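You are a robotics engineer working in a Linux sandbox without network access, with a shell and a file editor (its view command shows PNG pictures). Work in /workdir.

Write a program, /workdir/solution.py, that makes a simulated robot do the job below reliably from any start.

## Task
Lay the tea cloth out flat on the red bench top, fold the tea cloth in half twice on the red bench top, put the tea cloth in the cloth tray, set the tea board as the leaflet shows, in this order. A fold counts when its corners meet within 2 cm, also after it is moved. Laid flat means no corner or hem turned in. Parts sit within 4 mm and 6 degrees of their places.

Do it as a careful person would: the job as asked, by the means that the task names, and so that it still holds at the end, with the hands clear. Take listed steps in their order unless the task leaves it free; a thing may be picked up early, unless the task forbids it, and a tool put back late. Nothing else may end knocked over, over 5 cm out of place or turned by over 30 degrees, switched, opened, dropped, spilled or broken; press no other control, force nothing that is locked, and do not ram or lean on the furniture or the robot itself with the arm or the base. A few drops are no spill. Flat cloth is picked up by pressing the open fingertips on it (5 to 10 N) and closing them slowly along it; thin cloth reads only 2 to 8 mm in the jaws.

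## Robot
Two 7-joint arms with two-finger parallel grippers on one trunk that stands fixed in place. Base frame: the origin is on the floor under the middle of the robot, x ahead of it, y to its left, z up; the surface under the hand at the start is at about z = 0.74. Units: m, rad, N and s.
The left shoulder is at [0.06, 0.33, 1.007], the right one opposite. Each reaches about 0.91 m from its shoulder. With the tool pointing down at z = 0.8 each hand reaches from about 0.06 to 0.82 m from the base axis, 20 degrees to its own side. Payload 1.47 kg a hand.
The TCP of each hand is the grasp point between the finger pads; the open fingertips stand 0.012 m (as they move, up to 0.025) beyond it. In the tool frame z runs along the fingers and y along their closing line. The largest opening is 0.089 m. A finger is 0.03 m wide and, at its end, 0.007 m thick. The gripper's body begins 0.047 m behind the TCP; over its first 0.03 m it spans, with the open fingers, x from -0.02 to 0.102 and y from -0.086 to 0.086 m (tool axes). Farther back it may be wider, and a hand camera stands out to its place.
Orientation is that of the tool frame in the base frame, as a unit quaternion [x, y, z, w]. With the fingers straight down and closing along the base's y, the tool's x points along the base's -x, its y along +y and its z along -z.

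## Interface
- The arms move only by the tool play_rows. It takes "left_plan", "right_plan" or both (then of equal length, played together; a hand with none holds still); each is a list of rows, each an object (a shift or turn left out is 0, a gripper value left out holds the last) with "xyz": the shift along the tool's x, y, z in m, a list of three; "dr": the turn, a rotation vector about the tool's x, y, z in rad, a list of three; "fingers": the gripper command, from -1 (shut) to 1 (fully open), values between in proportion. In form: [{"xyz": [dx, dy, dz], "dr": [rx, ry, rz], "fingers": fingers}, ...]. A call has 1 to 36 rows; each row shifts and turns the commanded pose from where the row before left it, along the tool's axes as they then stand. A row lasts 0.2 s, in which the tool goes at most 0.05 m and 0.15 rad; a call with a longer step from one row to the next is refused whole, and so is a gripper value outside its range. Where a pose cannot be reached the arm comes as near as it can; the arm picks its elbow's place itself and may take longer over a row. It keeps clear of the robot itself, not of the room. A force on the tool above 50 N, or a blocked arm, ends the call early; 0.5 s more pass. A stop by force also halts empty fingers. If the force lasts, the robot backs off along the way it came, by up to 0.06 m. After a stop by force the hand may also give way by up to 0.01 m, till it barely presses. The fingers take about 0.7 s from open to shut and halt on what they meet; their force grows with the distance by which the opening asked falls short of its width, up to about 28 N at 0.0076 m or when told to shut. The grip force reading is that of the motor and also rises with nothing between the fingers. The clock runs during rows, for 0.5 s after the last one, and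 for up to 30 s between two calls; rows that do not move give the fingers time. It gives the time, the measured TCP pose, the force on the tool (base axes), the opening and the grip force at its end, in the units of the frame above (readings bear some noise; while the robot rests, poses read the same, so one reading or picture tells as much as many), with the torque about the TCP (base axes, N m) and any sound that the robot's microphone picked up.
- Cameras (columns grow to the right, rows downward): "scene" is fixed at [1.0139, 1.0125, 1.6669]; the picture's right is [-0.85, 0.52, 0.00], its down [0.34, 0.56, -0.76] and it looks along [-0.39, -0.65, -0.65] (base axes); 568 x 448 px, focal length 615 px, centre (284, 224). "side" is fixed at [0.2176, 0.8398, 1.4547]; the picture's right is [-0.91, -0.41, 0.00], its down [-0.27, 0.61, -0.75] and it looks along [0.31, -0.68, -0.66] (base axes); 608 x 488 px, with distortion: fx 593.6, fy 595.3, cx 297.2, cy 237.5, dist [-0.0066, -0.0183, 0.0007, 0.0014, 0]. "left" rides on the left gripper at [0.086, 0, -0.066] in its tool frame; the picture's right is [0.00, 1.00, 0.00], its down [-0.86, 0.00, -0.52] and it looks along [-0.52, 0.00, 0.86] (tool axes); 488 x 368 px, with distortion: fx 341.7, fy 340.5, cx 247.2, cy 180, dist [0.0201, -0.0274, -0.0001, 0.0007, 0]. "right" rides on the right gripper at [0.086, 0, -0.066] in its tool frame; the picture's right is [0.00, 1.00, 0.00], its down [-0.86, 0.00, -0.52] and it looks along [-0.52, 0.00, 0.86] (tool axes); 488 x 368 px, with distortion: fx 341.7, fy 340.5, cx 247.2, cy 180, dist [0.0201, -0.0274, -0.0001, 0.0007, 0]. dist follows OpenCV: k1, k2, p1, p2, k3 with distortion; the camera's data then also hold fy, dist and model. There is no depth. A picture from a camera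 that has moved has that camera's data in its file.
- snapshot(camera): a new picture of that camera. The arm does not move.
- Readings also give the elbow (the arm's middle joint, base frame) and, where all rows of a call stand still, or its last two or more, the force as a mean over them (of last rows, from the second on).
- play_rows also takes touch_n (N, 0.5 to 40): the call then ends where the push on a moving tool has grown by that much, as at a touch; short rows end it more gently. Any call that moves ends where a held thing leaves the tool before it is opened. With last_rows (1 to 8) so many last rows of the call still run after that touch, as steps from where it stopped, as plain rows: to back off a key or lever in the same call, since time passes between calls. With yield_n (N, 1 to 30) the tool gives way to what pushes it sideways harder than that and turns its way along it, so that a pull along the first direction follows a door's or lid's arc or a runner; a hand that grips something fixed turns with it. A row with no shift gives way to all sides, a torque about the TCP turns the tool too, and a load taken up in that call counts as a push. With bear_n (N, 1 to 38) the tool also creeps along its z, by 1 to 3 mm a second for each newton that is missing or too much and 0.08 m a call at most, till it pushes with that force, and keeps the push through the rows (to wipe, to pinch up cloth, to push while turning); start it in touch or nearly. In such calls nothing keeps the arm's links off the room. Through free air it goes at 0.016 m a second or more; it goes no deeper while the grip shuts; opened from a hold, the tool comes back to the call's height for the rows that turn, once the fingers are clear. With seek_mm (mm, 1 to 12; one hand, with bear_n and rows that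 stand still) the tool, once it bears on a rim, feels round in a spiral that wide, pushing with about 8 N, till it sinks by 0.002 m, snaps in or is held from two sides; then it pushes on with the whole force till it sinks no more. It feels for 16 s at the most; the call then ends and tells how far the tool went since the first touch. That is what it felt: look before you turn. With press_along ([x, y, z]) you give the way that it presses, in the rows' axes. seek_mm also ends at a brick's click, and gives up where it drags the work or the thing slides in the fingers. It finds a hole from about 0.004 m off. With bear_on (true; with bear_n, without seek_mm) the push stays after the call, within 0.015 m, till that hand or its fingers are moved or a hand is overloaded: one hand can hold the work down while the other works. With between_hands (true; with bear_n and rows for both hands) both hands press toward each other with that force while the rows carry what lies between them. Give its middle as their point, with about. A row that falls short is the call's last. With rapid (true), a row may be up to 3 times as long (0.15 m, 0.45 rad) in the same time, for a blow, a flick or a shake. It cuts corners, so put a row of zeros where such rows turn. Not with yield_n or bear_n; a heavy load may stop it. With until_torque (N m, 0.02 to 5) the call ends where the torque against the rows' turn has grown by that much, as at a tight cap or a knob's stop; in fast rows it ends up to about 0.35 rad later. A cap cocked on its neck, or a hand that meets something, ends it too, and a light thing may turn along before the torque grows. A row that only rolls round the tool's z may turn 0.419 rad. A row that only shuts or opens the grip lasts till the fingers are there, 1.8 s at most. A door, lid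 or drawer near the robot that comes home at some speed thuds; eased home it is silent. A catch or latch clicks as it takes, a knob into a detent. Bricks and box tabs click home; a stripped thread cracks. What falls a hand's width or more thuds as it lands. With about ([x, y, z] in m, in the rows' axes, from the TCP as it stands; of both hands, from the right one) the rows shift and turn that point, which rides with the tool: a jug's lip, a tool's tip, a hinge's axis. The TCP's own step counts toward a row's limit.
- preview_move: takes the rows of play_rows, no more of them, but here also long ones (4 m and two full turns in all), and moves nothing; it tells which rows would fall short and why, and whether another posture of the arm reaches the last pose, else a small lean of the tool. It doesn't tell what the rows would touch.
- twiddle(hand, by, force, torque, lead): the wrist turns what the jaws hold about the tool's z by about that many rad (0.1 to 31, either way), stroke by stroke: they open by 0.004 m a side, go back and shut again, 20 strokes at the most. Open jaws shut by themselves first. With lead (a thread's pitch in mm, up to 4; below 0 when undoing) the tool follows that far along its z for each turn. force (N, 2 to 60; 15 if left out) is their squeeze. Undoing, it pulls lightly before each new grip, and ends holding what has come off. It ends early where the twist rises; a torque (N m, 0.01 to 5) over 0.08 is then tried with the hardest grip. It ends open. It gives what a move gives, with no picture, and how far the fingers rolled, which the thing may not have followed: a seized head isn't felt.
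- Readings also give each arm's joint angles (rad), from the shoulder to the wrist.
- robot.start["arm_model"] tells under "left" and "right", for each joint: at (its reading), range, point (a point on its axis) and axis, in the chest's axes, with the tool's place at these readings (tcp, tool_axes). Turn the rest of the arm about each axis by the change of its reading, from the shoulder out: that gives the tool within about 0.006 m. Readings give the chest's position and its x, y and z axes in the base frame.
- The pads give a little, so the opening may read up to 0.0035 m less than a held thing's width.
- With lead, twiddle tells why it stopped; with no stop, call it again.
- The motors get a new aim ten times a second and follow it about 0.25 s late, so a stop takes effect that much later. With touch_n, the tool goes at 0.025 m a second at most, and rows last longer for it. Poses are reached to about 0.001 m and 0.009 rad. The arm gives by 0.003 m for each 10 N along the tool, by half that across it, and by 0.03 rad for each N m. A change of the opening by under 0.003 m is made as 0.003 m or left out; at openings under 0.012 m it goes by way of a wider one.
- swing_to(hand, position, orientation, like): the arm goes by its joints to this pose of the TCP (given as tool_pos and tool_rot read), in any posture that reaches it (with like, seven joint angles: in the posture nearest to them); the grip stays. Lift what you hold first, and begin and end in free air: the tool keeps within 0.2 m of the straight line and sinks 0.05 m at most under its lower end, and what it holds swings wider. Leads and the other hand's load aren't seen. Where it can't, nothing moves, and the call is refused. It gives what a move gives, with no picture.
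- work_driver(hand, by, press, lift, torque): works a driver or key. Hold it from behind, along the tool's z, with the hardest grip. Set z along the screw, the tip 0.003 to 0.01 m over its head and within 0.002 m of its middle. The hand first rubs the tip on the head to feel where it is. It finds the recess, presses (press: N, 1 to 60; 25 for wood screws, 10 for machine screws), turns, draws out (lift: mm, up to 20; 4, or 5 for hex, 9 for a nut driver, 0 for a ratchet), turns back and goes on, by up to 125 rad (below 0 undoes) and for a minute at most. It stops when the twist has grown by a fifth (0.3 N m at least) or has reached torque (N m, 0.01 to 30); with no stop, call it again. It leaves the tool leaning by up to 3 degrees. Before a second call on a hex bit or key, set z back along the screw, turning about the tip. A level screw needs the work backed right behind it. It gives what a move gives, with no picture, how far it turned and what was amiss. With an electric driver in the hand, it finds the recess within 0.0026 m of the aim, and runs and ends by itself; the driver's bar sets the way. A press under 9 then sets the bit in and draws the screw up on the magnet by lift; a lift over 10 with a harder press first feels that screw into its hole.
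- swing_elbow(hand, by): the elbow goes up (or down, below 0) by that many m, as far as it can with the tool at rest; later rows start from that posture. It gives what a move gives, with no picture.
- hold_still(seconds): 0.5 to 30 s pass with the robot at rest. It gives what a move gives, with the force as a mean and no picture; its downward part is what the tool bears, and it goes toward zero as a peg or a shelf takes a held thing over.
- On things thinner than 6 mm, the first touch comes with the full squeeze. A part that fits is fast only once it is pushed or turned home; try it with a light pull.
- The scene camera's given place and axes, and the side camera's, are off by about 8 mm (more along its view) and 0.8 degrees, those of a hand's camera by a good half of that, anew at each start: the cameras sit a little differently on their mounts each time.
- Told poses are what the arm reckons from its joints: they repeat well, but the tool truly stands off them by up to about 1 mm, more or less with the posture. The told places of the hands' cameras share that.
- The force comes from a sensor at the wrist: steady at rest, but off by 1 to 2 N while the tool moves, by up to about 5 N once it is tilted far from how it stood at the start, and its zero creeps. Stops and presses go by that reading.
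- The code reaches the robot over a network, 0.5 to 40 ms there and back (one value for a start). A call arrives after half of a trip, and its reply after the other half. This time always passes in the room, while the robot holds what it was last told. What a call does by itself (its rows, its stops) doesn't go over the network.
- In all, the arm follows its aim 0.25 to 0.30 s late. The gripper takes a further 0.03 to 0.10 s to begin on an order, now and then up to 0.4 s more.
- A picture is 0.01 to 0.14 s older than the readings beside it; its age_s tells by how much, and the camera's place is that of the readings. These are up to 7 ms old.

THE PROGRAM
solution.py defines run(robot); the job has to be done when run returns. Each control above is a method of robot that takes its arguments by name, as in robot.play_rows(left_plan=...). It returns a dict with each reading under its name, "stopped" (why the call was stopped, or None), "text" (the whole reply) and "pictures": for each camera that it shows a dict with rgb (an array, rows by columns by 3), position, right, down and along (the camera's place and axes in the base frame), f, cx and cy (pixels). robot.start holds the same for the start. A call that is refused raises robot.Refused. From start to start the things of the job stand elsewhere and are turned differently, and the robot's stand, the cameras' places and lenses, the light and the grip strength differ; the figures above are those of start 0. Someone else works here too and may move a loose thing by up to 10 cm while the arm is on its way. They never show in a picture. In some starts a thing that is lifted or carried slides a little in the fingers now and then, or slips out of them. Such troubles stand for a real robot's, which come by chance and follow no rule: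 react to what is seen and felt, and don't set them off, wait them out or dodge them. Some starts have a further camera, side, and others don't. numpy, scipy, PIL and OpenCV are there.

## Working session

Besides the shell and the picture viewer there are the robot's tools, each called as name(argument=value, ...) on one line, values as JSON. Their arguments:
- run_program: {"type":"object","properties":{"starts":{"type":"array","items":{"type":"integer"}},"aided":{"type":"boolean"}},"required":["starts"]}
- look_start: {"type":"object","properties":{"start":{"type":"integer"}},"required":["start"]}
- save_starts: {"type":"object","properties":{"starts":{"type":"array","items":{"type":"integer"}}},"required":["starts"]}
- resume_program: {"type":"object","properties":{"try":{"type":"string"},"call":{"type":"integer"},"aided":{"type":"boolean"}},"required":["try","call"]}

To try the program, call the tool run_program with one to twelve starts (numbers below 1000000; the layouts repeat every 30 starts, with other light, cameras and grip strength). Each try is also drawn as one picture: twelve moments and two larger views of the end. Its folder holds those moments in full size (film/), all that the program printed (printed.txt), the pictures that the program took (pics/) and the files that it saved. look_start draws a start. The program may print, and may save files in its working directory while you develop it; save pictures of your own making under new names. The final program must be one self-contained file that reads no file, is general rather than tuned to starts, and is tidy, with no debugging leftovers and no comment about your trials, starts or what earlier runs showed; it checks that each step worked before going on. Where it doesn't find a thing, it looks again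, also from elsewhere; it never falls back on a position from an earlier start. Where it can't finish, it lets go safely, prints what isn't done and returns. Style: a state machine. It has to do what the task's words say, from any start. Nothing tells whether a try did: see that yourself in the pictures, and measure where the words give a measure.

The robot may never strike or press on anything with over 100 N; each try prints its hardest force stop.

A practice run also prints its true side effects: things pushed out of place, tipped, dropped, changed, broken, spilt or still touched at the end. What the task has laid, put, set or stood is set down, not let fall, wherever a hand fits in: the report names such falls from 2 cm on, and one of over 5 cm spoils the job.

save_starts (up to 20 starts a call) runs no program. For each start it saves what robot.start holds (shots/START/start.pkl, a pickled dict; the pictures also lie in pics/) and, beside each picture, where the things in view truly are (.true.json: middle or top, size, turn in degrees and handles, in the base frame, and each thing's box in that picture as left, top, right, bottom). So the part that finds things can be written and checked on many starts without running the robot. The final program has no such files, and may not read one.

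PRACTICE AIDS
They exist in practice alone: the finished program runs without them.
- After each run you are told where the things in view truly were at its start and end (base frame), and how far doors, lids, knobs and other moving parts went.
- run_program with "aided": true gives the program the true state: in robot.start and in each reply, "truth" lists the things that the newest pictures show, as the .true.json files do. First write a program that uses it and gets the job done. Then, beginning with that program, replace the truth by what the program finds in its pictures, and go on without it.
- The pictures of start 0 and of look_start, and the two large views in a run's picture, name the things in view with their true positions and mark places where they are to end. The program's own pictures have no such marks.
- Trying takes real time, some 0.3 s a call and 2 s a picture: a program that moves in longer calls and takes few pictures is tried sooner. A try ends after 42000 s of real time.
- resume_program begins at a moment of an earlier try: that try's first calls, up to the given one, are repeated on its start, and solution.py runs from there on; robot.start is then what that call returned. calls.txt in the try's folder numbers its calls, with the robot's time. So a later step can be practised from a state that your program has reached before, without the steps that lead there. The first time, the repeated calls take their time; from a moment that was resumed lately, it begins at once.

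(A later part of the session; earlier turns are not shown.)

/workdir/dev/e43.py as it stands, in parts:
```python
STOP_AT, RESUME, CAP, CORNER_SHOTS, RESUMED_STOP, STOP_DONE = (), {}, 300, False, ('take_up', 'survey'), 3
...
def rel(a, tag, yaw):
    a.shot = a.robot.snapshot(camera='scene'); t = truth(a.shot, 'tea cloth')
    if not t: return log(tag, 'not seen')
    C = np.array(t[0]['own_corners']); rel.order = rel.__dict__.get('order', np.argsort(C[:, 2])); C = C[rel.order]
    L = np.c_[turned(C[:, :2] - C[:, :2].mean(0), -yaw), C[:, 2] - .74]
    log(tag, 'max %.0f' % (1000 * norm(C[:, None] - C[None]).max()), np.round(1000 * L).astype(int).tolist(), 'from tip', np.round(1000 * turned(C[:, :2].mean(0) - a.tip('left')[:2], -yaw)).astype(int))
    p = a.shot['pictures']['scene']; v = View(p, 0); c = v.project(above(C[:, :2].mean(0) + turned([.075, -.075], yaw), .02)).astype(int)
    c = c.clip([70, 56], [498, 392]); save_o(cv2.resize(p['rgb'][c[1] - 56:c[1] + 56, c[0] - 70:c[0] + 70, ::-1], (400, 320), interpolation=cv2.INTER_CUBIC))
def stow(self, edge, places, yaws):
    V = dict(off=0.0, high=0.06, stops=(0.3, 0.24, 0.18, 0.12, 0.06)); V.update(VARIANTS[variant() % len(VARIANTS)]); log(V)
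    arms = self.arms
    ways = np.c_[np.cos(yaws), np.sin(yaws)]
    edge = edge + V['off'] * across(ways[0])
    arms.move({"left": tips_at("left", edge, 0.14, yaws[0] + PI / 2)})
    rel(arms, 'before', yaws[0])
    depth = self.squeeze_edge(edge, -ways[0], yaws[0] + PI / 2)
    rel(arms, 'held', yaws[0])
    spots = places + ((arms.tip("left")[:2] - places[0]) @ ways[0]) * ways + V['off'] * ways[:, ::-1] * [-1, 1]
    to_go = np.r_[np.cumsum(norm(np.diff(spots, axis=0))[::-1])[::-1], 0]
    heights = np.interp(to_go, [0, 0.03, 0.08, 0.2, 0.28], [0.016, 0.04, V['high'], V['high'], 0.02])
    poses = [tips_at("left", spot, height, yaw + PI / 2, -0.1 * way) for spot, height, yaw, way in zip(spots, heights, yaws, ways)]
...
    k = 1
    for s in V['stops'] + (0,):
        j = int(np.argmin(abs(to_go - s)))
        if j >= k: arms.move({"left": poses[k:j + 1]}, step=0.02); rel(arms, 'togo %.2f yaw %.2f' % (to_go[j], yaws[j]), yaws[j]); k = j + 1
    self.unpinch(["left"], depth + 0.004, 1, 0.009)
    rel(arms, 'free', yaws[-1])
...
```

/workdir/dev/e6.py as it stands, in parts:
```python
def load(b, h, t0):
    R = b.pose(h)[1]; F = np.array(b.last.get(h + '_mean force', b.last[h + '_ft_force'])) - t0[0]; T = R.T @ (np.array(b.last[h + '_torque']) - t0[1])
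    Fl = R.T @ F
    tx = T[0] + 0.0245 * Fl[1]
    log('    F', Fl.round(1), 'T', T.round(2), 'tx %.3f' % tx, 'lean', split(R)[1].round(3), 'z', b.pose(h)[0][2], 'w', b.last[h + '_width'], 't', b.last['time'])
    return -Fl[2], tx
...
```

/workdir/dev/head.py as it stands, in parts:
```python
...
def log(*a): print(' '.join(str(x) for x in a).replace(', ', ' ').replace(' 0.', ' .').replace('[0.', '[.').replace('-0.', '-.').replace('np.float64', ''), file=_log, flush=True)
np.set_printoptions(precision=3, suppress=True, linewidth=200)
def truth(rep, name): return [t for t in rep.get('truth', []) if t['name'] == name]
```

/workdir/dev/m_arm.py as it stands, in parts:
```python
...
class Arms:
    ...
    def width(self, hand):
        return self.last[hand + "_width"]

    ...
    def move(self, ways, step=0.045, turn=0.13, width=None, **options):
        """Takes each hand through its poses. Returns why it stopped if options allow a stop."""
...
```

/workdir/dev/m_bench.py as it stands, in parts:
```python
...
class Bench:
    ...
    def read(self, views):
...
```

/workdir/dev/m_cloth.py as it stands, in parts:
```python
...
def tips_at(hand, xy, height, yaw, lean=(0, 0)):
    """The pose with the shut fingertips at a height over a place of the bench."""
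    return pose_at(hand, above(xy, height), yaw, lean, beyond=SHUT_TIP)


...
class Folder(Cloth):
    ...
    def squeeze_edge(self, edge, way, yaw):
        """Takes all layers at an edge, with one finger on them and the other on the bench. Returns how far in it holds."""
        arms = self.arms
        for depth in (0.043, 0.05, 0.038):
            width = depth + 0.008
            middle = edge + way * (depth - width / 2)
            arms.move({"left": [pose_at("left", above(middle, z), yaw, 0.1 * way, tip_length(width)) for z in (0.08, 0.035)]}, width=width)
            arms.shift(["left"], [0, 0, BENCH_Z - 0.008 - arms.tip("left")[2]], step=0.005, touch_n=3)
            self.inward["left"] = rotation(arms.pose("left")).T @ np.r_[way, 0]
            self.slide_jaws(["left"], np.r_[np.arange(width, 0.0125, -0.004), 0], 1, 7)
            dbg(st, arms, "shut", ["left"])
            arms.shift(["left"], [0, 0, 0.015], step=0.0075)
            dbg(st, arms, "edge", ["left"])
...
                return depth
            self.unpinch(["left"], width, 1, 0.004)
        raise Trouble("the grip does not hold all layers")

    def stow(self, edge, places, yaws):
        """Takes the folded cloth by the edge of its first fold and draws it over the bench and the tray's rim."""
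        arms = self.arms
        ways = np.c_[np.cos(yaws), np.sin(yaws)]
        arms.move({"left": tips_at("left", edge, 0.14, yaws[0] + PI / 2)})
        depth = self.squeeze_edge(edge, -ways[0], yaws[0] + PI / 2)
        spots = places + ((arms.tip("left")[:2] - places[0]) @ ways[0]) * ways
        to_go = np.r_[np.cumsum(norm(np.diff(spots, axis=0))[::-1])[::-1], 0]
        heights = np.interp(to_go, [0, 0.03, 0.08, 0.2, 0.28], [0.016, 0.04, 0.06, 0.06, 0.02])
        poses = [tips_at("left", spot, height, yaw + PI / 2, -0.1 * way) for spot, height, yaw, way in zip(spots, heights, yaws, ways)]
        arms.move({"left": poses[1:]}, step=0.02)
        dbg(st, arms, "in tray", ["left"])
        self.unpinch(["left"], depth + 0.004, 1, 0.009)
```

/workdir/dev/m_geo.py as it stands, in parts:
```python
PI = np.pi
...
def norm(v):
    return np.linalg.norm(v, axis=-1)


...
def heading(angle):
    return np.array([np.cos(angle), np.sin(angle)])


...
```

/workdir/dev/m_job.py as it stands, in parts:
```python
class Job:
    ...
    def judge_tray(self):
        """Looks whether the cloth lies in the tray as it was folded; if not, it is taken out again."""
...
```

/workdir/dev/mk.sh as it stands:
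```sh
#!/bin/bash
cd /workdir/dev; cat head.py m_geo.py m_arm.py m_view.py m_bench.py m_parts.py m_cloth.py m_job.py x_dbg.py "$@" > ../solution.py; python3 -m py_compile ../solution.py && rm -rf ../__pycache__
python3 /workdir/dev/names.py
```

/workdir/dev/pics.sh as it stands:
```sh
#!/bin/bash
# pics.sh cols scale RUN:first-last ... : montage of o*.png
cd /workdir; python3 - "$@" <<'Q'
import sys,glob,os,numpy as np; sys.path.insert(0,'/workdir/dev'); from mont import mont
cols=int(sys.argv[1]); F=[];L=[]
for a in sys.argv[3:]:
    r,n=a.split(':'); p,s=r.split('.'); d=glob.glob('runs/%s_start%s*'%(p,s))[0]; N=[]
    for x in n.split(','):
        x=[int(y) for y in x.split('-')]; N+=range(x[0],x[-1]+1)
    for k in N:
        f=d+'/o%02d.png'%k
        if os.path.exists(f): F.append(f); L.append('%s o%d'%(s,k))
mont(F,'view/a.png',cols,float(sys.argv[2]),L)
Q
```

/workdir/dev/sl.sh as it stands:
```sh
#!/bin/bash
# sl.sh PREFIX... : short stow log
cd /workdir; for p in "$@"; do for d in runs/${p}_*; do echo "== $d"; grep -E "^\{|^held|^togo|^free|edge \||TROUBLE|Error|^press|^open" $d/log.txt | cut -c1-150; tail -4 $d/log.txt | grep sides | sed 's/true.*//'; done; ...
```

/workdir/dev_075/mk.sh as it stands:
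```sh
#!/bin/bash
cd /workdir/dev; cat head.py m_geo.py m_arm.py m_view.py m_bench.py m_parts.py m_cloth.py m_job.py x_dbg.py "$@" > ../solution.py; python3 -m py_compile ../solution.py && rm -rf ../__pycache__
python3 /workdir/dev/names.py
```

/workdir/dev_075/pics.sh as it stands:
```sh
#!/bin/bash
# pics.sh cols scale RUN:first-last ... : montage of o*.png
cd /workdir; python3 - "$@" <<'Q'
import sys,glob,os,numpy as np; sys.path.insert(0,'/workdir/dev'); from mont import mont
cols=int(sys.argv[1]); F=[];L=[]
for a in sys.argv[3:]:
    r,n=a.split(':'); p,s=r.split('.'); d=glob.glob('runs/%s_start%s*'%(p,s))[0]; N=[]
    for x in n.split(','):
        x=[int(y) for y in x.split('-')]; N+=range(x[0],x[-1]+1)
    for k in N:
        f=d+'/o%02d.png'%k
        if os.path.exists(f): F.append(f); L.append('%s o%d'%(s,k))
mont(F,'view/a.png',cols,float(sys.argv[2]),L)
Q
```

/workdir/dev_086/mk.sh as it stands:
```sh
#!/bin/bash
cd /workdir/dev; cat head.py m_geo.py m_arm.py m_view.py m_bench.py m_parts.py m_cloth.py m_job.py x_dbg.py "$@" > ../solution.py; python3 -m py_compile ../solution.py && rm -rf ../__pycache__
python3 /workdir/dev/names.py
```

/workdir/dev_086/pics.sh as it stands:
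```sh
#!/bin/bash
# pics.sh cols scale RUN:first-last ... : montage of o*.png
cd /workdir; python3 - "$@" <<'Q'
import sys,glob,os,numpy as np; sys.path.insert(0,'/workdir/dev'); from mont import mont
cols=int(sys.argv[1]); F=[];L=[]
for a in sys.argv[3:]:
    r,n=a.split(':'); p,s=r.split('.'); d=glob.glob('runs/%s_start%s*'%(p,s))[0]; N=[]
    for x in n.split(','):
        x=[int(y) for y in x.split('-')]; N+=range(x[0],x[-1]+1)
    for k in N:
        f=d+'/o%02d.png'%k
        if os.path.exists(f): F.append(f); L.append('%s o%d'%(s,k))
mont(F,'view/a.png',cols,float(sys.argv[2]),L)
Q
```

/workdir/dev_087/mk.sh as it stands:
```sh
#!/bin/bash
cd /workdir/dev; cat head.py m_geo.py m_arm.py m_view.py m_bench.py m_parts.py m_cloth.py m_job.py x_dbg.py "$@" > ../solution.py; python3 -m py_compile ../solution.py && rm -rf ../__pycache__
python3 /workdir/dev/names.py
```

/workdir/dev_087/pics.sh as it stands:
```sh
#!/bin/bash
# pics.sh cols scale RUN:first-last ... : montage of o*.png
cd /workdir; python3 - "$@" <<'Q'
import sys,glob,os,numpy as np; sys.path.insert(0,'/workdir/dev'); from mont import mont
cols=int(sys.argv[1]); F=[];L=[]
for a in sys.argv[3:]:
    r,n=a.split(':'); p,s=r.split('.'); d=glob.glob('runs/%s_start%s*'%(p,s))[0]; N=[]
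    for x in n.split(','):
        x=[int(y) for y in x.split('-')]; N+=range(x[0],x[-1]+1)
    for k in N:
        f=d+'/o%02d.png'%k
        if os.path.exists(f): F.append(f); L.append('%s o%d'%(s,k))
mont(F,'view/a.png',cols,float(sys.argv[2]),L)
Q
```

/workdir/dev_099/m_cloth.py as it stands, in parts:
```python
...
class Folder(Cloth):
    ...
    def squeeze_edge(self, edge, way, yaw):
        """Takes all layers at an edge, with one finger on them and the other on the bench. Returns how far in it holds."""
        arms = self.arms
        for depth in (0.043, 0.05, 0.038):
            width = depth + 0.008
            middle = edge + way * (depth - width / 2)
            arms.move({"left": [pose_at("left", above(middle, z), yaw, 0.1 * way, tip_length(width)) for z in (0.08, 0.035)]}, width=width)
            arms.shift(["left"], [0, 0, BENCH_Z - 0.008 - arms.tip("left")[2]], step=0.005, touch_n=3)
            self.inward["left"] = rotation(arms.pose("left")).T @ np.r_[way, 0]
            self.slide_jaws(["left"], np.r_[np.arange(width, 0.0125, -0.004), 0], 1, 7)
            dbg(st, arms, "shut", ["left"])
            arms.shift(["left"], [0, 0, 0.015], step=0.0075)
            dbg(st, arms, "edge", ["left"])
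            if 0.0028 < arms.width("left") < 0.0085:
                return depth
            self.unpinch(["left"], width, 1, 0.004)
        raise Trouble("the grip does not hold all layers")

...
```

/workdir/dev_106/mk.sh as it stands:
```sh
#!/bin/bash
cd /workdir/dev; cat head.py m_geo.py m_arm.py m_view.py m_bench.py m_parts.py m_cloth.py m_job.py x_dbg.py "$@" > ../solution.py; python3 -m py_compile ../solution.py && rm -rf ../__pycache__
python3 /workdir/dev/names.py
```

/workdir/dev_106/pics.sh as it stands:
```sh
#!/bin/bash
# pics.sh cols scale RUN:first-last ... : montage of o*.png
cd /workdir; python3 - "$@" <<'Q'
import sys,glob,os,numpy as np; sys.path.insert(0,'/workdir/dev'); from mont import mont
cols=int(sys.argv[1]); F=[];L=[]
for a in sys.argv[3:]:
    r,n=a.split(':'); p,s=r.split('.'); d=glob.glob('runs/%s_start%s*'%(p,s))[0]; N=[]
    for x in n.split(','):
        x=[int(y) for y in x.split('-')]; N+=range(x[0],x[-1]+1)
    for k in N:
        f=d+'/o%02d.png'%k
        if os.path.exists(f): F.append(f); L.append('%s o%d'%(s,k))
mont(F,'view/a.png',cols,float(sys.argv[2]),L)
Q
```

View /workdir/view/a.png

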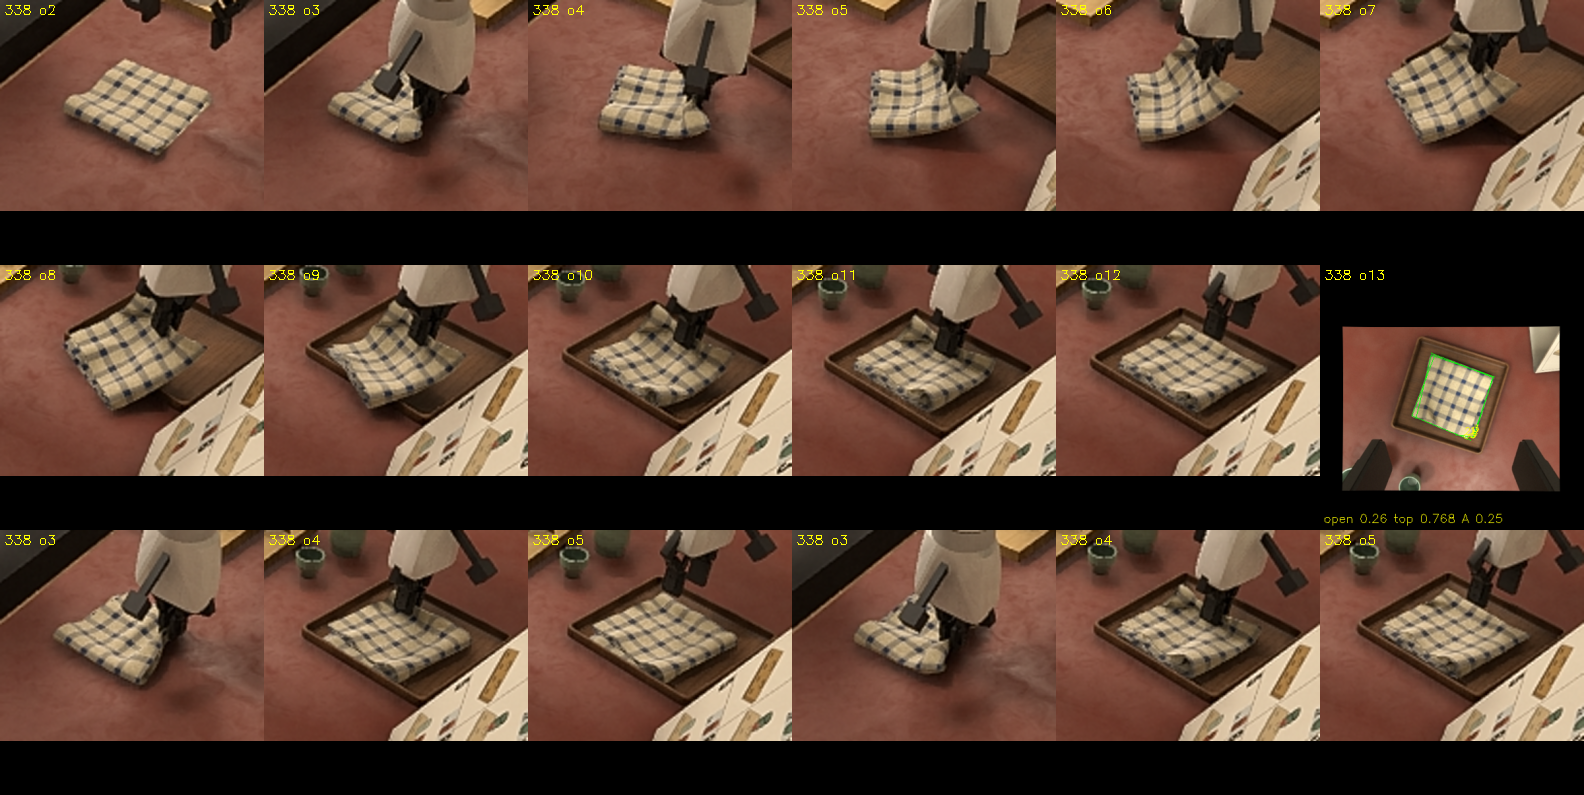

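```bash
cd /workdir/dev; python3 - <<'Q'
s=open('e43.py').read()
s=s.replace("    k = 1\n","""    if V.get('air'):
        yaw = self.bench.tray.yaw + PI / 2 * np.round((yaws[-1] - self.bench.tray.yaw) / (PI / 2)); way = heading(yaw)
        to_go, heights = np.array(V['air']).T; end = spots[-1]
        poses = [tips_at("left", end - far * way, h, yaw + PI / 2, -0.1 * way) for far, h in V['air']]
        lift = [tips_at("left", spots[0] - back * ways[0], h, yaws[0] + PI / 2, -0.1 * ways[0]) for back, h in ((0.005, 0.05), (0.03, 0.1), (0.06, 0.16))]
        arms.move({"left": lift}, step=0.02); rel(arms, 'togo lifted', yaws[0])
        arms.move({"left": poses[0]}, step=0.02); yaws = np.full(len(poses), yaw); rel(arms, 'togo start', yaw)
    k = 1
""")
s=s.replace("depth = self.squeeze_edge","depth = self.squeeze_edge")
import re
s=re.sub(r"VARIANTS = \[.*","AIR = ((.2, .16), (.185, .135), (.15, .13), (.1, .11), (.06, .075), (.03, .042), (0, .016))\nVARIANTS = [dict(stops=(.1, .06), air=AIR), dict(stops=(), off=-0.025), dict(stops=(.1, .06), air=AIR)]",s,1)
open('e43.py','w').write(s)
s=open('m_cloth.py').read()
s=s.replace('if 0.0028 < arms.width("left") < 0.0085:','if 0.0028 < arms.width("left") < 0.011:')
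open('m_cloth.py','w').write(s)
Q
echo 0 > variant.txt; cd ..; dev/mk.sh e43.py
```

```text
<stdin>:13: DeprecationWarning: 'count' is passed as positional argument
```

resume_program(try="107_start338", call=341, aided=true)

```text
start 338: the program ran to its end; ended at 687 s after 32 calls; force stops 0; side effects: none; picture: runs/114_start338/film.png
truly, at the start (base frame, m): tea cloth middle [0.501, 0.036, 0.759], its own corners [[0.471, 0.122, 0.746], [0.45, 0.027, 0.741], [0.454, -0.044, 0.741], [0.579, 0.053, 0.741]], 21% lying open; red bench top top [0.625, 0.03, 0.74], turned -90.0 degrees; tray top [0.669, 0.295, 0.745], turned -107.0 degrees; tea board middle [0.349, 0.399, 0.751], turned -97.0 degrees; brewing pot middle [0.374, -0.094, 0.771], turned 120.0 degrees; leaf caddy middle [0.332, -0.394, 0.772], turned 180.0 degrees; tasting cup middle [0.463, -0.182, 0.759], turned -103.0 degrees; tasting cup middle [0.66, -0.232, 0.759], turned 76.0 degrees; tasting cup middle [0.59, -0.337, 0.759], turned 146.0 degrees; tasting cup middle [0.279, -0.298, 0.759], turned 82.0 degrees; tea strainer middle [0.574, -0.449, 0.762], turned 20.0 degrees; pot lid middle [0.448, -0.303, 0.755], turned -93.0 degrees; cloth tray middle [0.669, 0.295, 0.749], turned -107.0 degrees
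truly, at the end (base frame, m): tea cloth middle [0.671, 0.286, 0.75], its own corners [[0.579, 0.241, 0.747], [0.582, 0.246, 0.749], [0.58, 0.249, 0.75], [0.589, 0.236, 0.746]], 26% lying open; red bench top top [0.625, 0.03, 0.74], turned -90.0 degrees; tray top [0.671, 0.299, 0.745], turned -107.0 degrees; tea board middle [0.349, 0.399, 0.751], turned -97.0 degrees; brewing pot middle [0.502, 0.481, 0.771], turned -167.0 degrees; leaf caddy middle [0.332, -0.394, 0.772], turned 180.0 degrees; tasting cup middle [0.482, 0.381, 0.759], turned -44.0 degrees; tasting cup middle [0.66, -0.3, 0.759], turned 46.0 degrees; tasting cup middle [0.6, -0.387, 0.759], turned 150.0 degrees; tasting cup middle [0.279, -0.298, 0.759], turned 82.0 degrees; tea strainer middle [0.574, -0.449, 0.762], turned 20.0 degrees; pot lid middle [0.441, -0.379, 0.755], turned -107.0 degrees
```

resume_program(try="107_start338", call=341, aided=true)

```text
start 338: the program ran to its end; ended at 684 s after 24 calls; force stops 0; side effects: none; picture: runs/115_start338/film.png
truly, at the start (base frame, m): tea cloth middle [0.501, 0.036, 0.759], its own corners [[0.471, 0.122, 0.746], [0.45, 0.027, 0.741], [0.454, -0.044, 0.741], [0.579, 0.053, 0.741]], 21% lying open; red bench top top [0.625, 0.03, 0.74], turned -90.0 degrees; tray top [0.669, 0.295, 0.745], turned -107.0 degrees; tea board middle [0.349, 0.399, 0.751], turned -97.0 degrees; brewing pot middle [0.374, -0.094, 0.771], turned 120.0 degrees; leaf caddy middle [0.332, -0.394, 0.772], turned 180.0 degrees; tasting cup middle [0.463, -0.182, 0.759], turned -103.0 degrees; tasting cup middle [0.66, -0.232, 0.759], turned 76.0 degrees; tasting cup middle [0.59, -0.337, 0.759], turned 146.0 degrees; tasting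 cup middle [0.279, -0.298, 0.759], turned 82.0 degrees; tea strainer middle [0.574, -0.449, 0.762], turned 20.0 degrees; pot lid middle [0.448, -0.303, 0.755], turned -93.0 degrees; cloth tray middle [0.669, 0.295, 0.749], turned -107.0 degrees
truly, at the end (base frame, m): tea cloth middle [0.675, 0.302, 0.75], its own corners [[0.589, 0.254, 0.749], [0.588, 0.257, 0.75], [0.586, 0.259, 0.751], [0.597, 0.245, 0.746]], 26% lying open; red bench top top [0.625, 0.03, 0.74], turned -90.0 degrees; tray top [0.672, 0.301, 0.745], turned -107.0 degrees; tea board middle [0.349, 0.399, 0.751], turned -97.0 degrees; brewing pot middle [0.502, 0.481, 0.771], turned -167.0 degrees; leaf caddy middle [0.332, -0.394, 0.772], turned 180.0 degrees; tasting cup middle [0.482, 0.381, 0.759], turned -44.0 degrees; tasting cup middle [0.66, -0.3, 0.759], turned 46.0 degrees; tasting cup middle [0.6, -0.387, 0.759], turned 150.0 degrees; tasting cup middle [0.279, -0.298, 0.759], turned 82.0 degrees; tea strainer middle [0.574, -0.449, 0.762], turned 20.0 degrees; pot lid middle [0.441, -0.379, 0.755], turned -107.0 degrees
```

```bash
cd /workdir; dev/sl.sh 114 115; dev/pics.sh 6 0.66 114.338:3-10 115.338:3-6
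```

```text
== runs/114_start338
{'off': .0 'high': .06 'stops': (0.1 .06) 'air': ((0.2 .16) (0.185 .135) (0.15 .13) (0.1 .11) (0.06 .075) (0.03 .042) (0 .016))}
   edge | l [.438 .037 .753] w0.008 
held max 7 [[1 -1 1] [-2 -1 5] [2 1 5] [-2 1 7]] from tip [-116   72]
togo lifted max 28 [[13 -9 35] [-4 0 39] [-4 2 46] [-5 6 51]] from tip [ 2 68]
togo start max 35 [[14 -12 37] [-3 2 42] [-4 2 49] [-6 8 57]] from tip [ 7 71]
togo .10 yaw 1.27 max 24 [[5 -12 1] [-4 2 5] [-2 2 11] [1 7 15]] from tip [-51  74]
togo .06 yaw 1.27 max 19 [[-6 -10 19] [-2 3 21] [3 2 22] [5 5 22]] from tip [-86  79]
togo .00 yaw 1.27 max 17 [[-5 -9 6] [-3 2 7] [3 2 9] [5 5 9]] from tip [-115   74]
free max 16 [[-5 -8 6] [-3 3 7] [3 1 9] [5 4 10]] from tip [-137   75]
  o10 sides [148 151 147 149] area .258 cuts [5 1 2 2] dent 2 
== runs/115_start338
{'off': -.025 'high': .06 'stops': ()}
   edge | l [.438 .012 .754] w0.0077 
held max 6 [[1 -2 1] [-2 0 3] [2 1 4] [-2 0 6]] from tip [-105   94]
togo .00 yaw 1.23 max 18 [[-6 -9 6] [0 1 9] [3 3 10] [3 5 11]] from tip [-110   85]
free max 18 [[-6 -10 6] [0 1 9] [2 3 10] [4 6 11]] from tip [-130   85]
  o6 sides [150 151 140 148] area .253 cuts [8 1 0 0] dent 2 
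```

View /workdir/view/a.png

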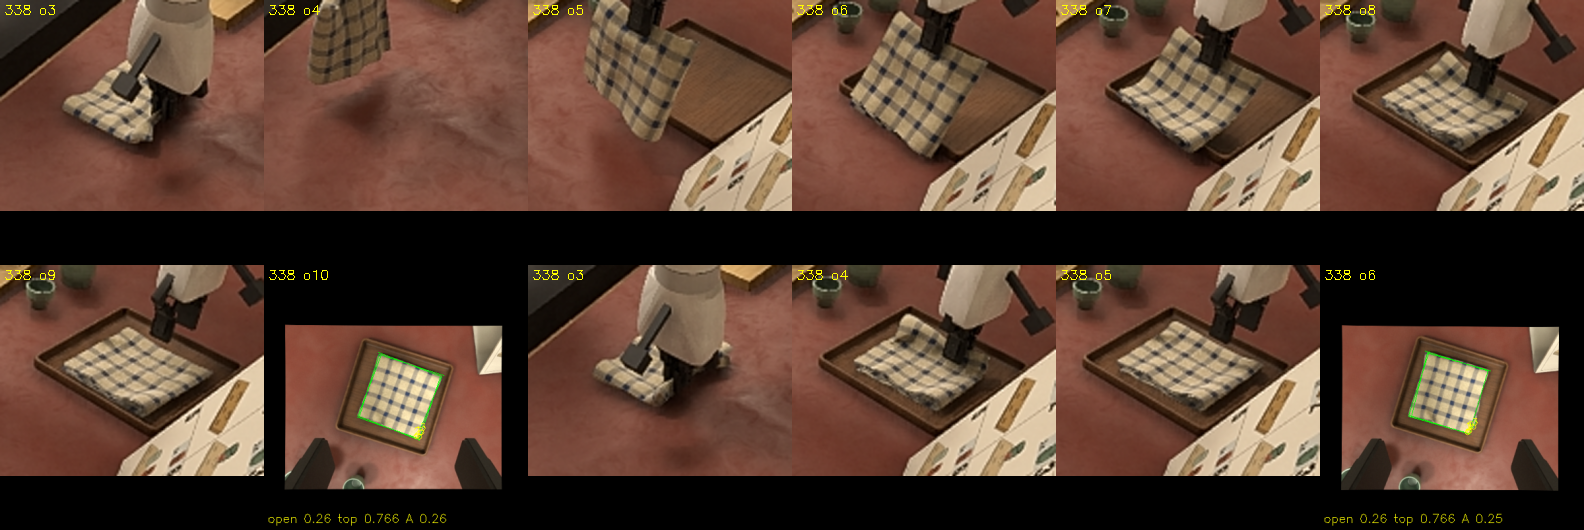

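```bash
cd /workdir; cat > dev/stows.py <<'Q'
import sys,glob,pickle,re,numpy as np
np.set_printoptions(linewidth=200)
def frame(f):
    t=pickle.load(open(f,'rb'))[2][0]; C=np.array(t['own_corners']); m=np.array(t['centre'][:2]) if 'centre' in t else np.array(t['middle'][:2])
    d=C[:,:2].mean(0)-m; a=np.arctan2(d[1],d[0])-3*np.pi/4; R=np.array([[np.cos(a),np.sin(a)],[-np.sin(a),np.cos(a)]])
    return np.c_[C[:,:2]@R.T,C[:,2]],a
A=[]
for p in sys.argv[1:]:
  for d in sorted(glob.glob('/workdir/runs/%s_*'%p)):
    s=open(d+'/log.txt').read(); m=re.search(r'> stow[^>]*?o(\d+) sides[^>]*> judge_tray[^>]*?o(\d+) sides',s)
    if not m: continue
    (B,_),(T,a)=[frame(d+'/sight%02d.pkl'%int(k)) for k in m.groups()]
    b=np.argmin(B[:,2]); two=min(((b+1)%4,(b+3)%4),key=lambda k:B[k,2]+T[k,2]); o=[b,two,(b+2)%4,(two+2)%4]
    B,T=[1000*(X[o]-X[o][1]) for X in (B,T)]; sp=lambda X:np.linalg.norm(X[:,None]-X[None],axis=-1).max()
    f=lambda X:' '.join('%3d,%3d|'%(x[0],x[1]) for x in np.round(X[[0,2,3]]))
    print(d[-12:].replace('_start','.'),'%4.0f'%np.degrees(a%(2*np.pi)),'%3.0f->%3.0f'%(sp(B),sp(T)),' before',f(B),' change',f(T-B),' after',f(T),'z',np.round(T[3,2]-T[0,2])); A.append((T-B)[[0,2,3],:2])
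print(np.round(np.median(A,0),1).tolist(),np.round(np.std(A,0),1).tolist())
Q
python3 dev/stows.py 100 107 108 109 110 111 113 114 115
```

```text
100.311   71  14->  9  before   3, -3|  -8,  0|  -9, -8|  change  -2, -1|   5,  4|   6,  7|  after   0, -4|  -3,  3|  -3, -1| z 5.0
100.319   74  17-> 18  before   2, -4|   6,  1|  -2,-10|  change  -1, -1|   3,  0|   2,  3|  after   0, -5|   9,  1|   0, -7| z 17.0
100.323   76  50-> 54  before   8, 11|  42,-23|   6, 12|  change  -8,-12|  -2,-10|  -7,-10|  after  -1, -1|  40,-34|  -1,  2| z 3.0
100.324   83  32-> 25  before   3,  4|   8,  8|   3,-24|  change  -6, -3|   9,  7|  14, 20|  after  -3,  1|  17, 15|  17, -4| z 8.0
100.327   90  14-> 13  before   0,  2|  -3, -1|  -5,-10|  change  -2, -2|   2,  2|   4, -1|  after  -2,  0|  -1,  1|  -1,-11| z 6.0
100.328   26  11->  7  before   3,  1|   0,  0|  -3, -7|  change  -2, -1|   1,  0|   1,  1|  after   1,  0|   1,  0|  -3, -5| z 4.0
107.332   64  11-> 13  before  -1,  2|   4,  4|   7, -4|  change   0,  0|   1,  0|   1, -2|  after  -1,  2|   5,  4|   8, -6| z 5.0
107.334   77  14-> 16  before   3,  1|   6,  1|  -4, -7|  change  -2, -5|  -2,  0|  14, 10|  after   1, -4|   4,  1|  11,  3| z 10.0
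107.336   13   7-> 11  before   1,  1|   6,  1|   4, -3|  change  -5, -5|  -2,  1|   2,  2|  after  -4, -4|   4,  2|   6, -1| z -3.0
107.338   72   7-> 21  before   3, -2|   5,  1|   1,  1|  change  -5, -2|   0,  0|  15,  6|  after  -2, -4|   5,  2|  16,  7| z 5.0
107.339   74   5->  9  before   0, -2|   3, -2|  -1, -3|  change  -2, -4|   0,  1|   4,  3|  after  -2, -6|   3, -1|   3,  0| z 5.0
107.340   71  17-> 17  before   2,  2|   1,  2|  -2, -5|  change  -4, -2|  -2,  1|  -1, -2|  after  -2,  0|  -1,  3|  -3, -7| z 15.0
107.342   38  12-> 19  before   3,  2|   8,  1|   2, -4|  change  -1, -1|  -2,  0|  14,  9|  after   2,  1|   6,  1|  16,  5| z 11.0
107.343   71   5-> 31  before   4, -1|   3, -1|   1, -2|  change -19,-13|   3,  3|   6,  9|  after -15,-14|   6,  2|   7,  7| z 3.0
107.345   84   7->  7  before   2, -1|   6, -1|   2, -3|  change  -4, -2|  -2, -2|  -1, -2|  after  -2, -3|   4, -3|   1, -5| z 5.0
108.343   69   5->  6  before   4, -1|   3, -1|   1, -2|  change  -3, -1|  -1,  1|   2,  2|  after   1, -2|   2,  0|   3,  0| z 5.0
109.343   66   5->  9  before   4, -1|   3, -1|   1, -2|  change  -2, -1|   0,  1|   7,  3|  after   2, -2|   3,  0|   8,  1| z 5.0
110.338   70   7-> 22  before   3, -2|   5,  1|   1,  1|  change  -3, -2|   0,  0|  17,  8|  after   0, -4|   5,  1|  18,  9| z 4.0
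111.338   71   7-> 21  before   3, -2|   5,  1|   1,  1|  change  -5, -3|  -1,  0|  14,  6|  after  -2, -5|   4,  1|  15,  7| z 5.0
113.338   70   7-> 22  before   3, -2|   5,  1|   1,  1|  change  -4, -3|   0,  1|  17,  6|  after  -1, -4|   5,  2|  18,  7| z 5.0
114.338   71   7-> 16  before   3, -2|   5,  1|   1,  1|  change  -5, -9|   1, -2|   7,  1|  after  -1,-11|   6, -1|   8,  2| z 4.0
115.338   75   7-> 18  before   3, -2|   5,  1|   1,  1|  change -10, -8|  -2,  1|   3,  3|  after  -7,-10|   3,  2|   4,  4| z 5.0
[[-3.4, -2.2], [-0.1, 0.4], [4.9, 3.0]] [[4.0, 3.5], [2.6, 3.0], [6.6, 5.8]]
```

```bash
cd /workdir/dev; python3 - <<'Q'
s=open('e43.py').read()
s=s.replace("    poses = [tips_at(\"left\", spot, height, yaw + PI / 2, -0.1 * way)","    L = lambda h: np.interp(h, *np.array(V.get('lean', [(0, -.1)])).T)\n    poses = [tips_at(\"left\", spot, height, yaw + PI / 2, L(height) * way)")
s=s.replace("h, yaw + PI / 2, -0.1 * way)","h, yaw + PI / 2, L(h) * way)").replace("-0.1 * ways[0])","L(h) * ways[0])")
import re
s=re.sub(r"VARIANTS = \[.*","LEAN = ((.016, -.1), (.06, .6), (.13, 1.1))\nVARIANTS = [dict(stops=(.18, .1, .06), lean=LEAN), dict(stops=(.1, .06), air=AIR, lean=LEAN)]",s,count=1)
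open('e43.py','w').write(s)
Q
echo 0 > variant.txt; cd ..; dev/mk.sh e43.py
```

```text
(no output)
```

resume_program(try="107_start338", call=341, aided=true)

```text
start 338: the program ran to its end; ended at 686 s after 30 calls; force stops 0; side effects: none; picture: runs/116_start338/film.png
truly, at the start (base frame, m): tea cloth middle [0.501, 0.036, 0.759], its own corners [[0.471, 0.122, 0.746], [0.45, 0.027, 0.741], [0.454, -0.044, 0.741], [0.579, 0.053, 0.741]], 21% lying open; red bench top top [0.625, 0.03, 0.74], turned -90.0 degrees; tray top [0.669, 0.295, 0.745], turned -107.0 degrees; tea board middle [0.349, 0.399, 0.751], turned -97.0 degrees; brewing pot middle [0.374, -0.094, 0.771], turned 120.0 degrees; leaf caddy middle [0.332, -0.394, 0.772], turned 180.0 degrees; tasting cup middle [0.463, -0.182, 0.759], turned -103.0 degrees; tasting cup middle [0.66, -0.232, 0.759], turned 76.0 degrees; tasting cup middle [0.59, -0.337, 0.759], turned 146.0 degrees; tasting cup middle [0.279, -0.298, 0.759], turned 82.0 degrees; tea strainer middle [0.574, -0.449, 0.762], turned 20.0 degrees; pot lid middle [0.448, -0.303, 0.755], turned -93.0 degrees; cloth tray middle [0.669, 0.295, 0.749], turned -107.0 degrees
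truly, at the end (base frame, m): tea cloth middle [0.671, 0.302, 0.751], its own corners [[0.583, 0.261, 0.748], [0.582, 0.263, 0.749], [0.581, 0.258, 0.75], [0.586, 0.26, 0.746]], 25% lying open; red bench top top [0.625, 0.03, 0.74], turned -90.0 degrees; tray top [0.671, 0.301, 0.745], turned -107.0 degrees; tea board middle [0.349, 0.399, 0.751], turned -97.0 degrees; brewing pot middle [0.502, 0.481, 0.771], turned -167.0 degrees; leaf caddy middle [0.332, -0.394, 0.772], turned 180.0 degrees; tasting cup middle [0.482, 0.381, 0.759], turned -44.0 degrees; tasting cup middle [0.66, -0.3, 0.759], turned 46.0 degrees; tasting cup middle [0.6, -0.387, 0.759], turned 150.0 degrees; tasting cup middle [0.279, -0.298, 0.759], turned 82.0 degrees; tea strainer middle [0.574, -0.449, 0.762], turned 20.0 degrees; pot lid middle [0.441, -0.379, 0.755], turned -107.0 degrees
```

resume_program(try="107_start338", call=341, aided=true)

```text
start 338: the program ran to its end; ended at 688 s after 32 calls; force stops 0; side effects: none; picture: runs/117_start338/film.png
truly, at the start (base frame, m): tea cloth middle [0.501, 0.036, 0.759], its own corners [[0.471, 0.122, 0.746], [0.45, 0.027, 0.741], [0.454, -0.044, 0.741], [0.579, 0.053, 0.741]], 21% lying open; red bench top top [0.625, 0.03, 0.74], turned -90.0 degrees; tray top [0.669, 0.295, 0.745], turned -107.0 degrees; tea board middle [0.349, 0.399, 0.751], turned -97.0 degrees; brewing pot middle [0.374, -0.094, 0.771], turned 120.0 degrees; leaf caddy middle [0.332, -0.394, 0.772], turned 180.0 degrees; tasting cup middle [0.463, -0.182, 0.759], turned -103.0 degrees; tasting cup middle [0.66, -0.232, 0.759], turned 76.0 degrees; tasting cup middle [0.59, -0.337, 0.759], turned 146.0 degrees; tasting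 cup middle [0.279, -0.298, 0.759], turned 82.0 degrees; tea strainer middle [0.574, -0.449, 0.762], turned 20.0 degrees; pot lid middle [0.448, -0.303, 0.755], turned -93.0 degrees; cloth tray middle [0.669, 0.295, 0.749], turned -107.0 degrees
truly, at the end (base frame, m): tea cloth middle [0.666, 0.293, 0.75], its own corners [[0.577, 0.243, 0.748], [0.581, 0.243, 0.75], [0.579, 0.256, 0.751], [0.585, 0.24, 0.746]], 26% lying open; red bench top top [0.625, 0.03, 0.74], turned -90.0 degrees; tray top [0.67, 0.298, 0.745], turned -107.0 degrees; tea board middle [0.349, 0.399, 0.751], turned -97.0 degrees; brewing pot middle [0.502, 0.481, 0.771], turned -167.0 degrees; leaf caddy middle [0.332, -0.394, 0.772], turned 180.0 degrees; tasting cup middle [0.482, 0.381, 0.759], turned -44.0 degrees; tasting cup middle [0.66, -0.3, 0.759], turned 46.0 degrees; tasting cup middle [0.6, -0.387, 0.759], turned 150.0 degrees; tasting cup middle [0.279, -0.298, 0.759], turned 82.0 degrees; tea strainer middle [0.574, -0.449, 0.762], turned 20.0 degrees; pot lid middle [0.441, -0.379, 0.755], turned -107.0 degrees
```

```bash
cd /workdir; dev/sl.sh 116 117; dev/pics.sh 8 0.5 116.338:2-9 117.338:3-10
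```

```text
== runs/116_start338
{'off': .0 'high': .06 'stops': (0.18 .1 .06) 'lean': ((0.016 -.1) (0.06 .6) (0.13 1.1))}
   edge | l [.439 .037 .755] w0.007 
held max 6 [[0 -2 1] [-1 0 4] [3 1 4] [-1 1 6]] from tip [-103   72]
togo .18 yaw .63 max 6 [[1 -2 1] [0 0 3] [2 1 3] [-3 1 5]] from tip [-75  71]
togo .10 yaw .81 max 14 [[-1 -5 9] [0 1 17] [3 2 17] [-2 3 20]] from tip [-80  72]
togo .06 yaw .91 max 7 [[0 -3 6] [1 0 8] [3 2 8] [-4 2 10]] from tip [-70  77]
togo .00 yaw 1.23 max 7 [[1 -3 6] [0 0 8] [2 2 8] [-3 1 10]] from tip [-104   68]
free max 7 [[1 -3 6] [0 0 8] [2 2 9] [-3 1 10]] from tip [-125   68]
  o9 sides [137 152 145 148] area .247 cuts [4 3 5 2] dent 4 
== runs/117_start338
{'off': .0 'high': .06 'stops': (0.1 .06) 'air': ((0.2 .16) (0.185 .135) (0.15 .13) (0.1 .11) (0.06 .075) (0.03 .042) (0 .016)) 'lean': ((0.016 -.1) (
   edge | l [.439 .035 .753] w0.007 
held max 11 [[-2 -2 1] [-4 0 5] [0 1 6] [5 2 8]] from tip [-111   71]
togo lifted max 40 [[23 -2 37] [-4 -2 36] [-5 -1 38] [-14 5 51]] from tip [-1 61]
togo start max 39 [[21 -4 35] [-3 0 37] [-5 -1 39] [-12 5 53]] from tip [-6 61]
togo .10 yaw 1.27 max 20 [[0 -10 9] [-3 3 10] [-4 0 11] [6 7 20]] from tip [-52  69]
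togo .06 yaw 1.27 max 18 [[-3 -7 6] [-3 2 7] [-3 -1 9] [10 5 10]] from tip [-62  78]
togo .00 yaw 1.27 max 18 [[-4 -5 6] [-4 3 8] [-2 -2 10] [11 4 11]] from tip [-114   71]
free max 18 [[-4 -6 6] [-3 3 8] [-2 -1 10] [10 5 11]] from tip [-135   71]
  o10 sides [147 149 148 147] area .255 cuts [4 2 4 2] dent 2 
```

View /workdir/view/a.png

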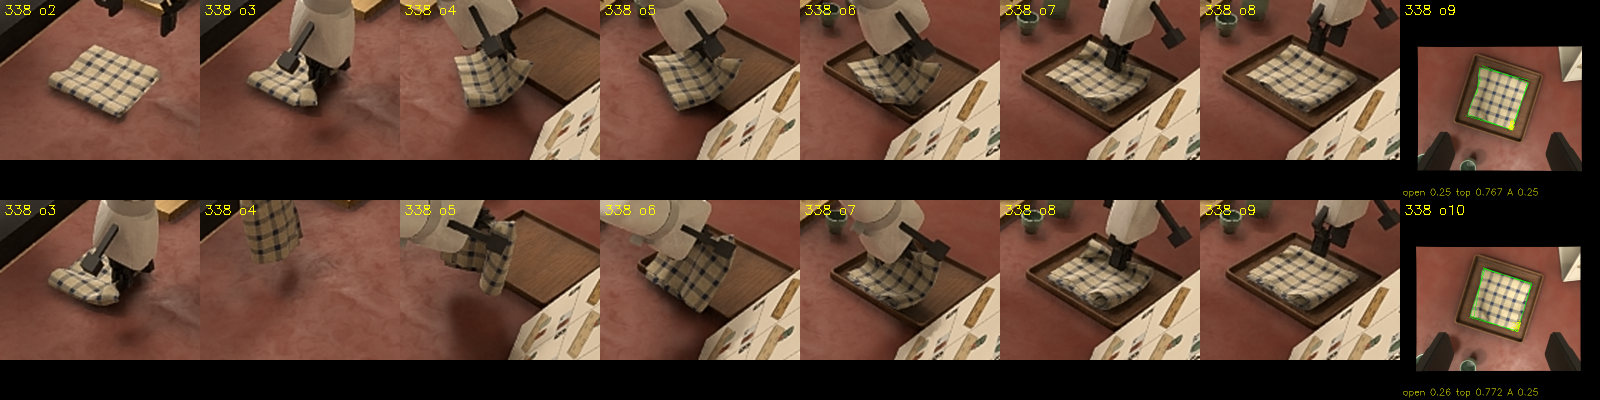

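```bash
cd /workdir/dev; sed -i 's/^VARIANTS = .*/VARIANTS = [dict(stops=(), lean=LEAN)]/' e43.py; cd ..; dev/mk.sh e43.py
```

```text
(no output)
```

resume_program(try="107_start338", call=341, aided=true)

```text
start 338: the program ran to its end; ended at 683 s after 25 calls; force stops 0; side effects: none; picture: runs/118_start338/film.png
truly, at the start (base frame, m): tea cloth middle [0.501, 0.036, 0.759], its own corners [[0.471, 0.122, 0.746], [0.45, 0.027, 0.741], [0.454, -0.044, 0.741], [0.579, 0.053, 0.741]], 21% lying open; red bench top top [0.625, 0.03, 0.74], turned -90.0 degrees; tray top [0.669, 0.295, 0.745], turned -107.0 degrees; tea board middle [0.349, 0.399, 0.751], turned -97.0 degrees; brewing pot middle [0.374, -0.094, 0.771], turned 120.0 degrees; leaf caddy middle [0.332, -0.394, 0.772], turned 180.0 degrees; tasting cup middle [0.463, -0.182, 0.759], turned -103.0 degrees; tasting cup middle [0.66, -0.232, 0.759], turned 76.0 degrees; tasting cup middle [0.59, -0.337, 0.759], turned 146.0 degrees; tasting cup middle [0.279, -0.298, 0.759], turned 82.0 degrees; tea strainer middle [0.574, -0.449, 0.762], turned 20.0 degrees; pot lid middle [0.448, -0.303, 0.755], turned -93.0 degrees; cloth tray middle [0.669, 0.295, 0.749], turned -107.0 degrees
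truly, at the end (base frame, m): tea cloth middle [0.671, 0.301, 0.751], its own corners [[0.583, 0.26, 0.747], [0.582, 0.262, 0.748], [0.581, 0.257, 0.75], [0.586, 0.259, 0.746]], 25% lying open; red bench top top [0.625, 0.03, 0.74], turned -90.0 degrees; tray top [0.671, 0.299, 0.745], turned -107.0 degrees; tea board middle [0.349, 0.399, 0.751], turned -97.0 degrees; brewing pot middle [0.502, 0.481, 0.771], turned -167.0 degrees; leaf caddy middle [0.332, -0.394, 0.772], turned 180.0 degrees; tasting cup middle [0.482, 0.381, 0.759], turned -44.0 degrees; tasting cup middle [0.66, -0.3, 0.759], turned 46.0 degrees; tasting cup middle [0.6, -0.387, 0.759], turned 150.0 degrees; tasting cup middle [0.279, -0.298, 0.759], turned 82.0 degrees; tea strainer middle [0.574, -0.449, 0.762], turned 20.0 degrees; pot lid middle [0.441, -0.379, 0.755], turned -107.0 degrees
```

resume_program(try="107_start338", call=341, aided=true)

```text
start 338: the program ran to its end; ended at 685 s after 25 calls; force stops 0; side effects: none; picture: runs/119_start338/film.png
truly, at the start (base frame, m): tea cloth middle [0.501, 0.036, 0.759], its own corners [[0.471, 0.122, 0.746], [0.45, 0.027, 0.741], [0.454, -0.044, 0.741], [0.579, 0.053, 0.741]], 21% lying open; red bench top top [0.625, 0.03, 0.74], turned -90.0 degrees; tray top [0.669, 0.295, 0.745], turned -107.0 degrees; tea board middle [0.349, 0.399, 0.751], turned -97.0 degrees; brewing pot middle [0.374, -0.094, 0.771], turned 120.0 degrees; leaf caddy middle [0.332, -0.394, 0.772], turned 180.0 degrees; tasting cup middle [0.463, -0.182, 0.759], turned -103.0 degrees; tasting cup middle [0.66, -0.232, 0.759], turned 76.0 degrees; tasting cup middle [0.59, -0.337, 0.759], turned 146.0 degrees; tasting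 cup middle [0.279, -0.298, 0.759], turned 82.0 degrees; tea strainer middle [0.574, -0.449, 0.762], turned 20.0 degrees; pot lid middle [0.448, -0.303, 0.755], turned -93.0 degrees; cloth tray middle [0.669, 0.295, 0.749], turned -107.0 degrees
truly, at the end (base frame, m): tea cloth middle [0.67, 0.301, 0.751], its own corners [[0.581, 0.263, 0.748], [0.581, 0.265, 0.749], [0.58, 0.261, 0.75], [0.589, 0.244, 0.746]], 25% lying open; red bench top top [0.625, 0.03, 0.74], turned -90.0 degrees; tray top [0.671, 0.302, 0.745], turned -107.0 degrees; tea board middle [0.349, 0.399, 0.751], turned -97.0 degrees; brewing pot middle [0.502, 0.481, 0.771], turned -167.0 degrees; leaf caddy middle [0.332, -0.394, 0.772], turned 180.0 degrees; tasting cup middle [0.482, 0.381, 0.759], turned -44.0 degrees; tasting cup middle [0.66, -0.3, 0.759], turned 46.0 degrees; tasting cup middle [0.6, -0.387, 0.759], turned 150.0 degrees; tasting cup middle [0.279, -0.298, 0.759], turned 82.0 degrees; tea strainer middle [0.574, -0.449, 0.762], turned 20.0 degrees; pot lid middle [0.441, -0.379, 0.755], turned -107.0 degrees
```

```bash
cd /workdir; dev/sl.sh 118 119; dev/pics.sh 6 0.66 107.330:4-21
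```

```text
== runs/118_start338
{'off': .0 'high': .06 'stops': () 'lean': ((0.016 -.1) (0.06 .6) (0.13 1.1))}
   edge | l [.439 .037 .754] w0.007 
held max 6 [[0 -2 1] [-1 0 4] [3 1 5] [-2 1 6]] from tip [-101   75]
togo .00 yaw 1.23 max 7 [[0 -3 6] [1 0 7] [2 2 8] [-3 1 10]] from tip [-100   70]
free max 7 [[1 -3 6] [0 0 7] [2 2 8] [-3 1 10]] from tip [-125   68]
  o6 sides [138 152 144 146] area .246 cuts [5 2 3 1] dent 4 
== runs/119_start338
{'off': .0 'high': .06 'stops': () 'lean': ((0.016 -.1) (0.06 .6) (0.13 1.1))}
   edge | l [.439 .038 .753] w0.0067 
held max 6 [[0 -2 1] [-1 0 4] [3 1 5] [-2 1 6]] from tip [-101   72]
togo .00 yaw 1.23 max 24 [[-12 -11 6] [4 3 8] [6 4 9] [1 3 10]] from tip [-104   68]
free max 23 [[-11 -11 6] [4 3 8] [6 4 9] [2 4 10]] from tip [-127   69]
  o6 sides [150 153 143 146] area .253 cuts [14  0  4  1] dent 5 
```

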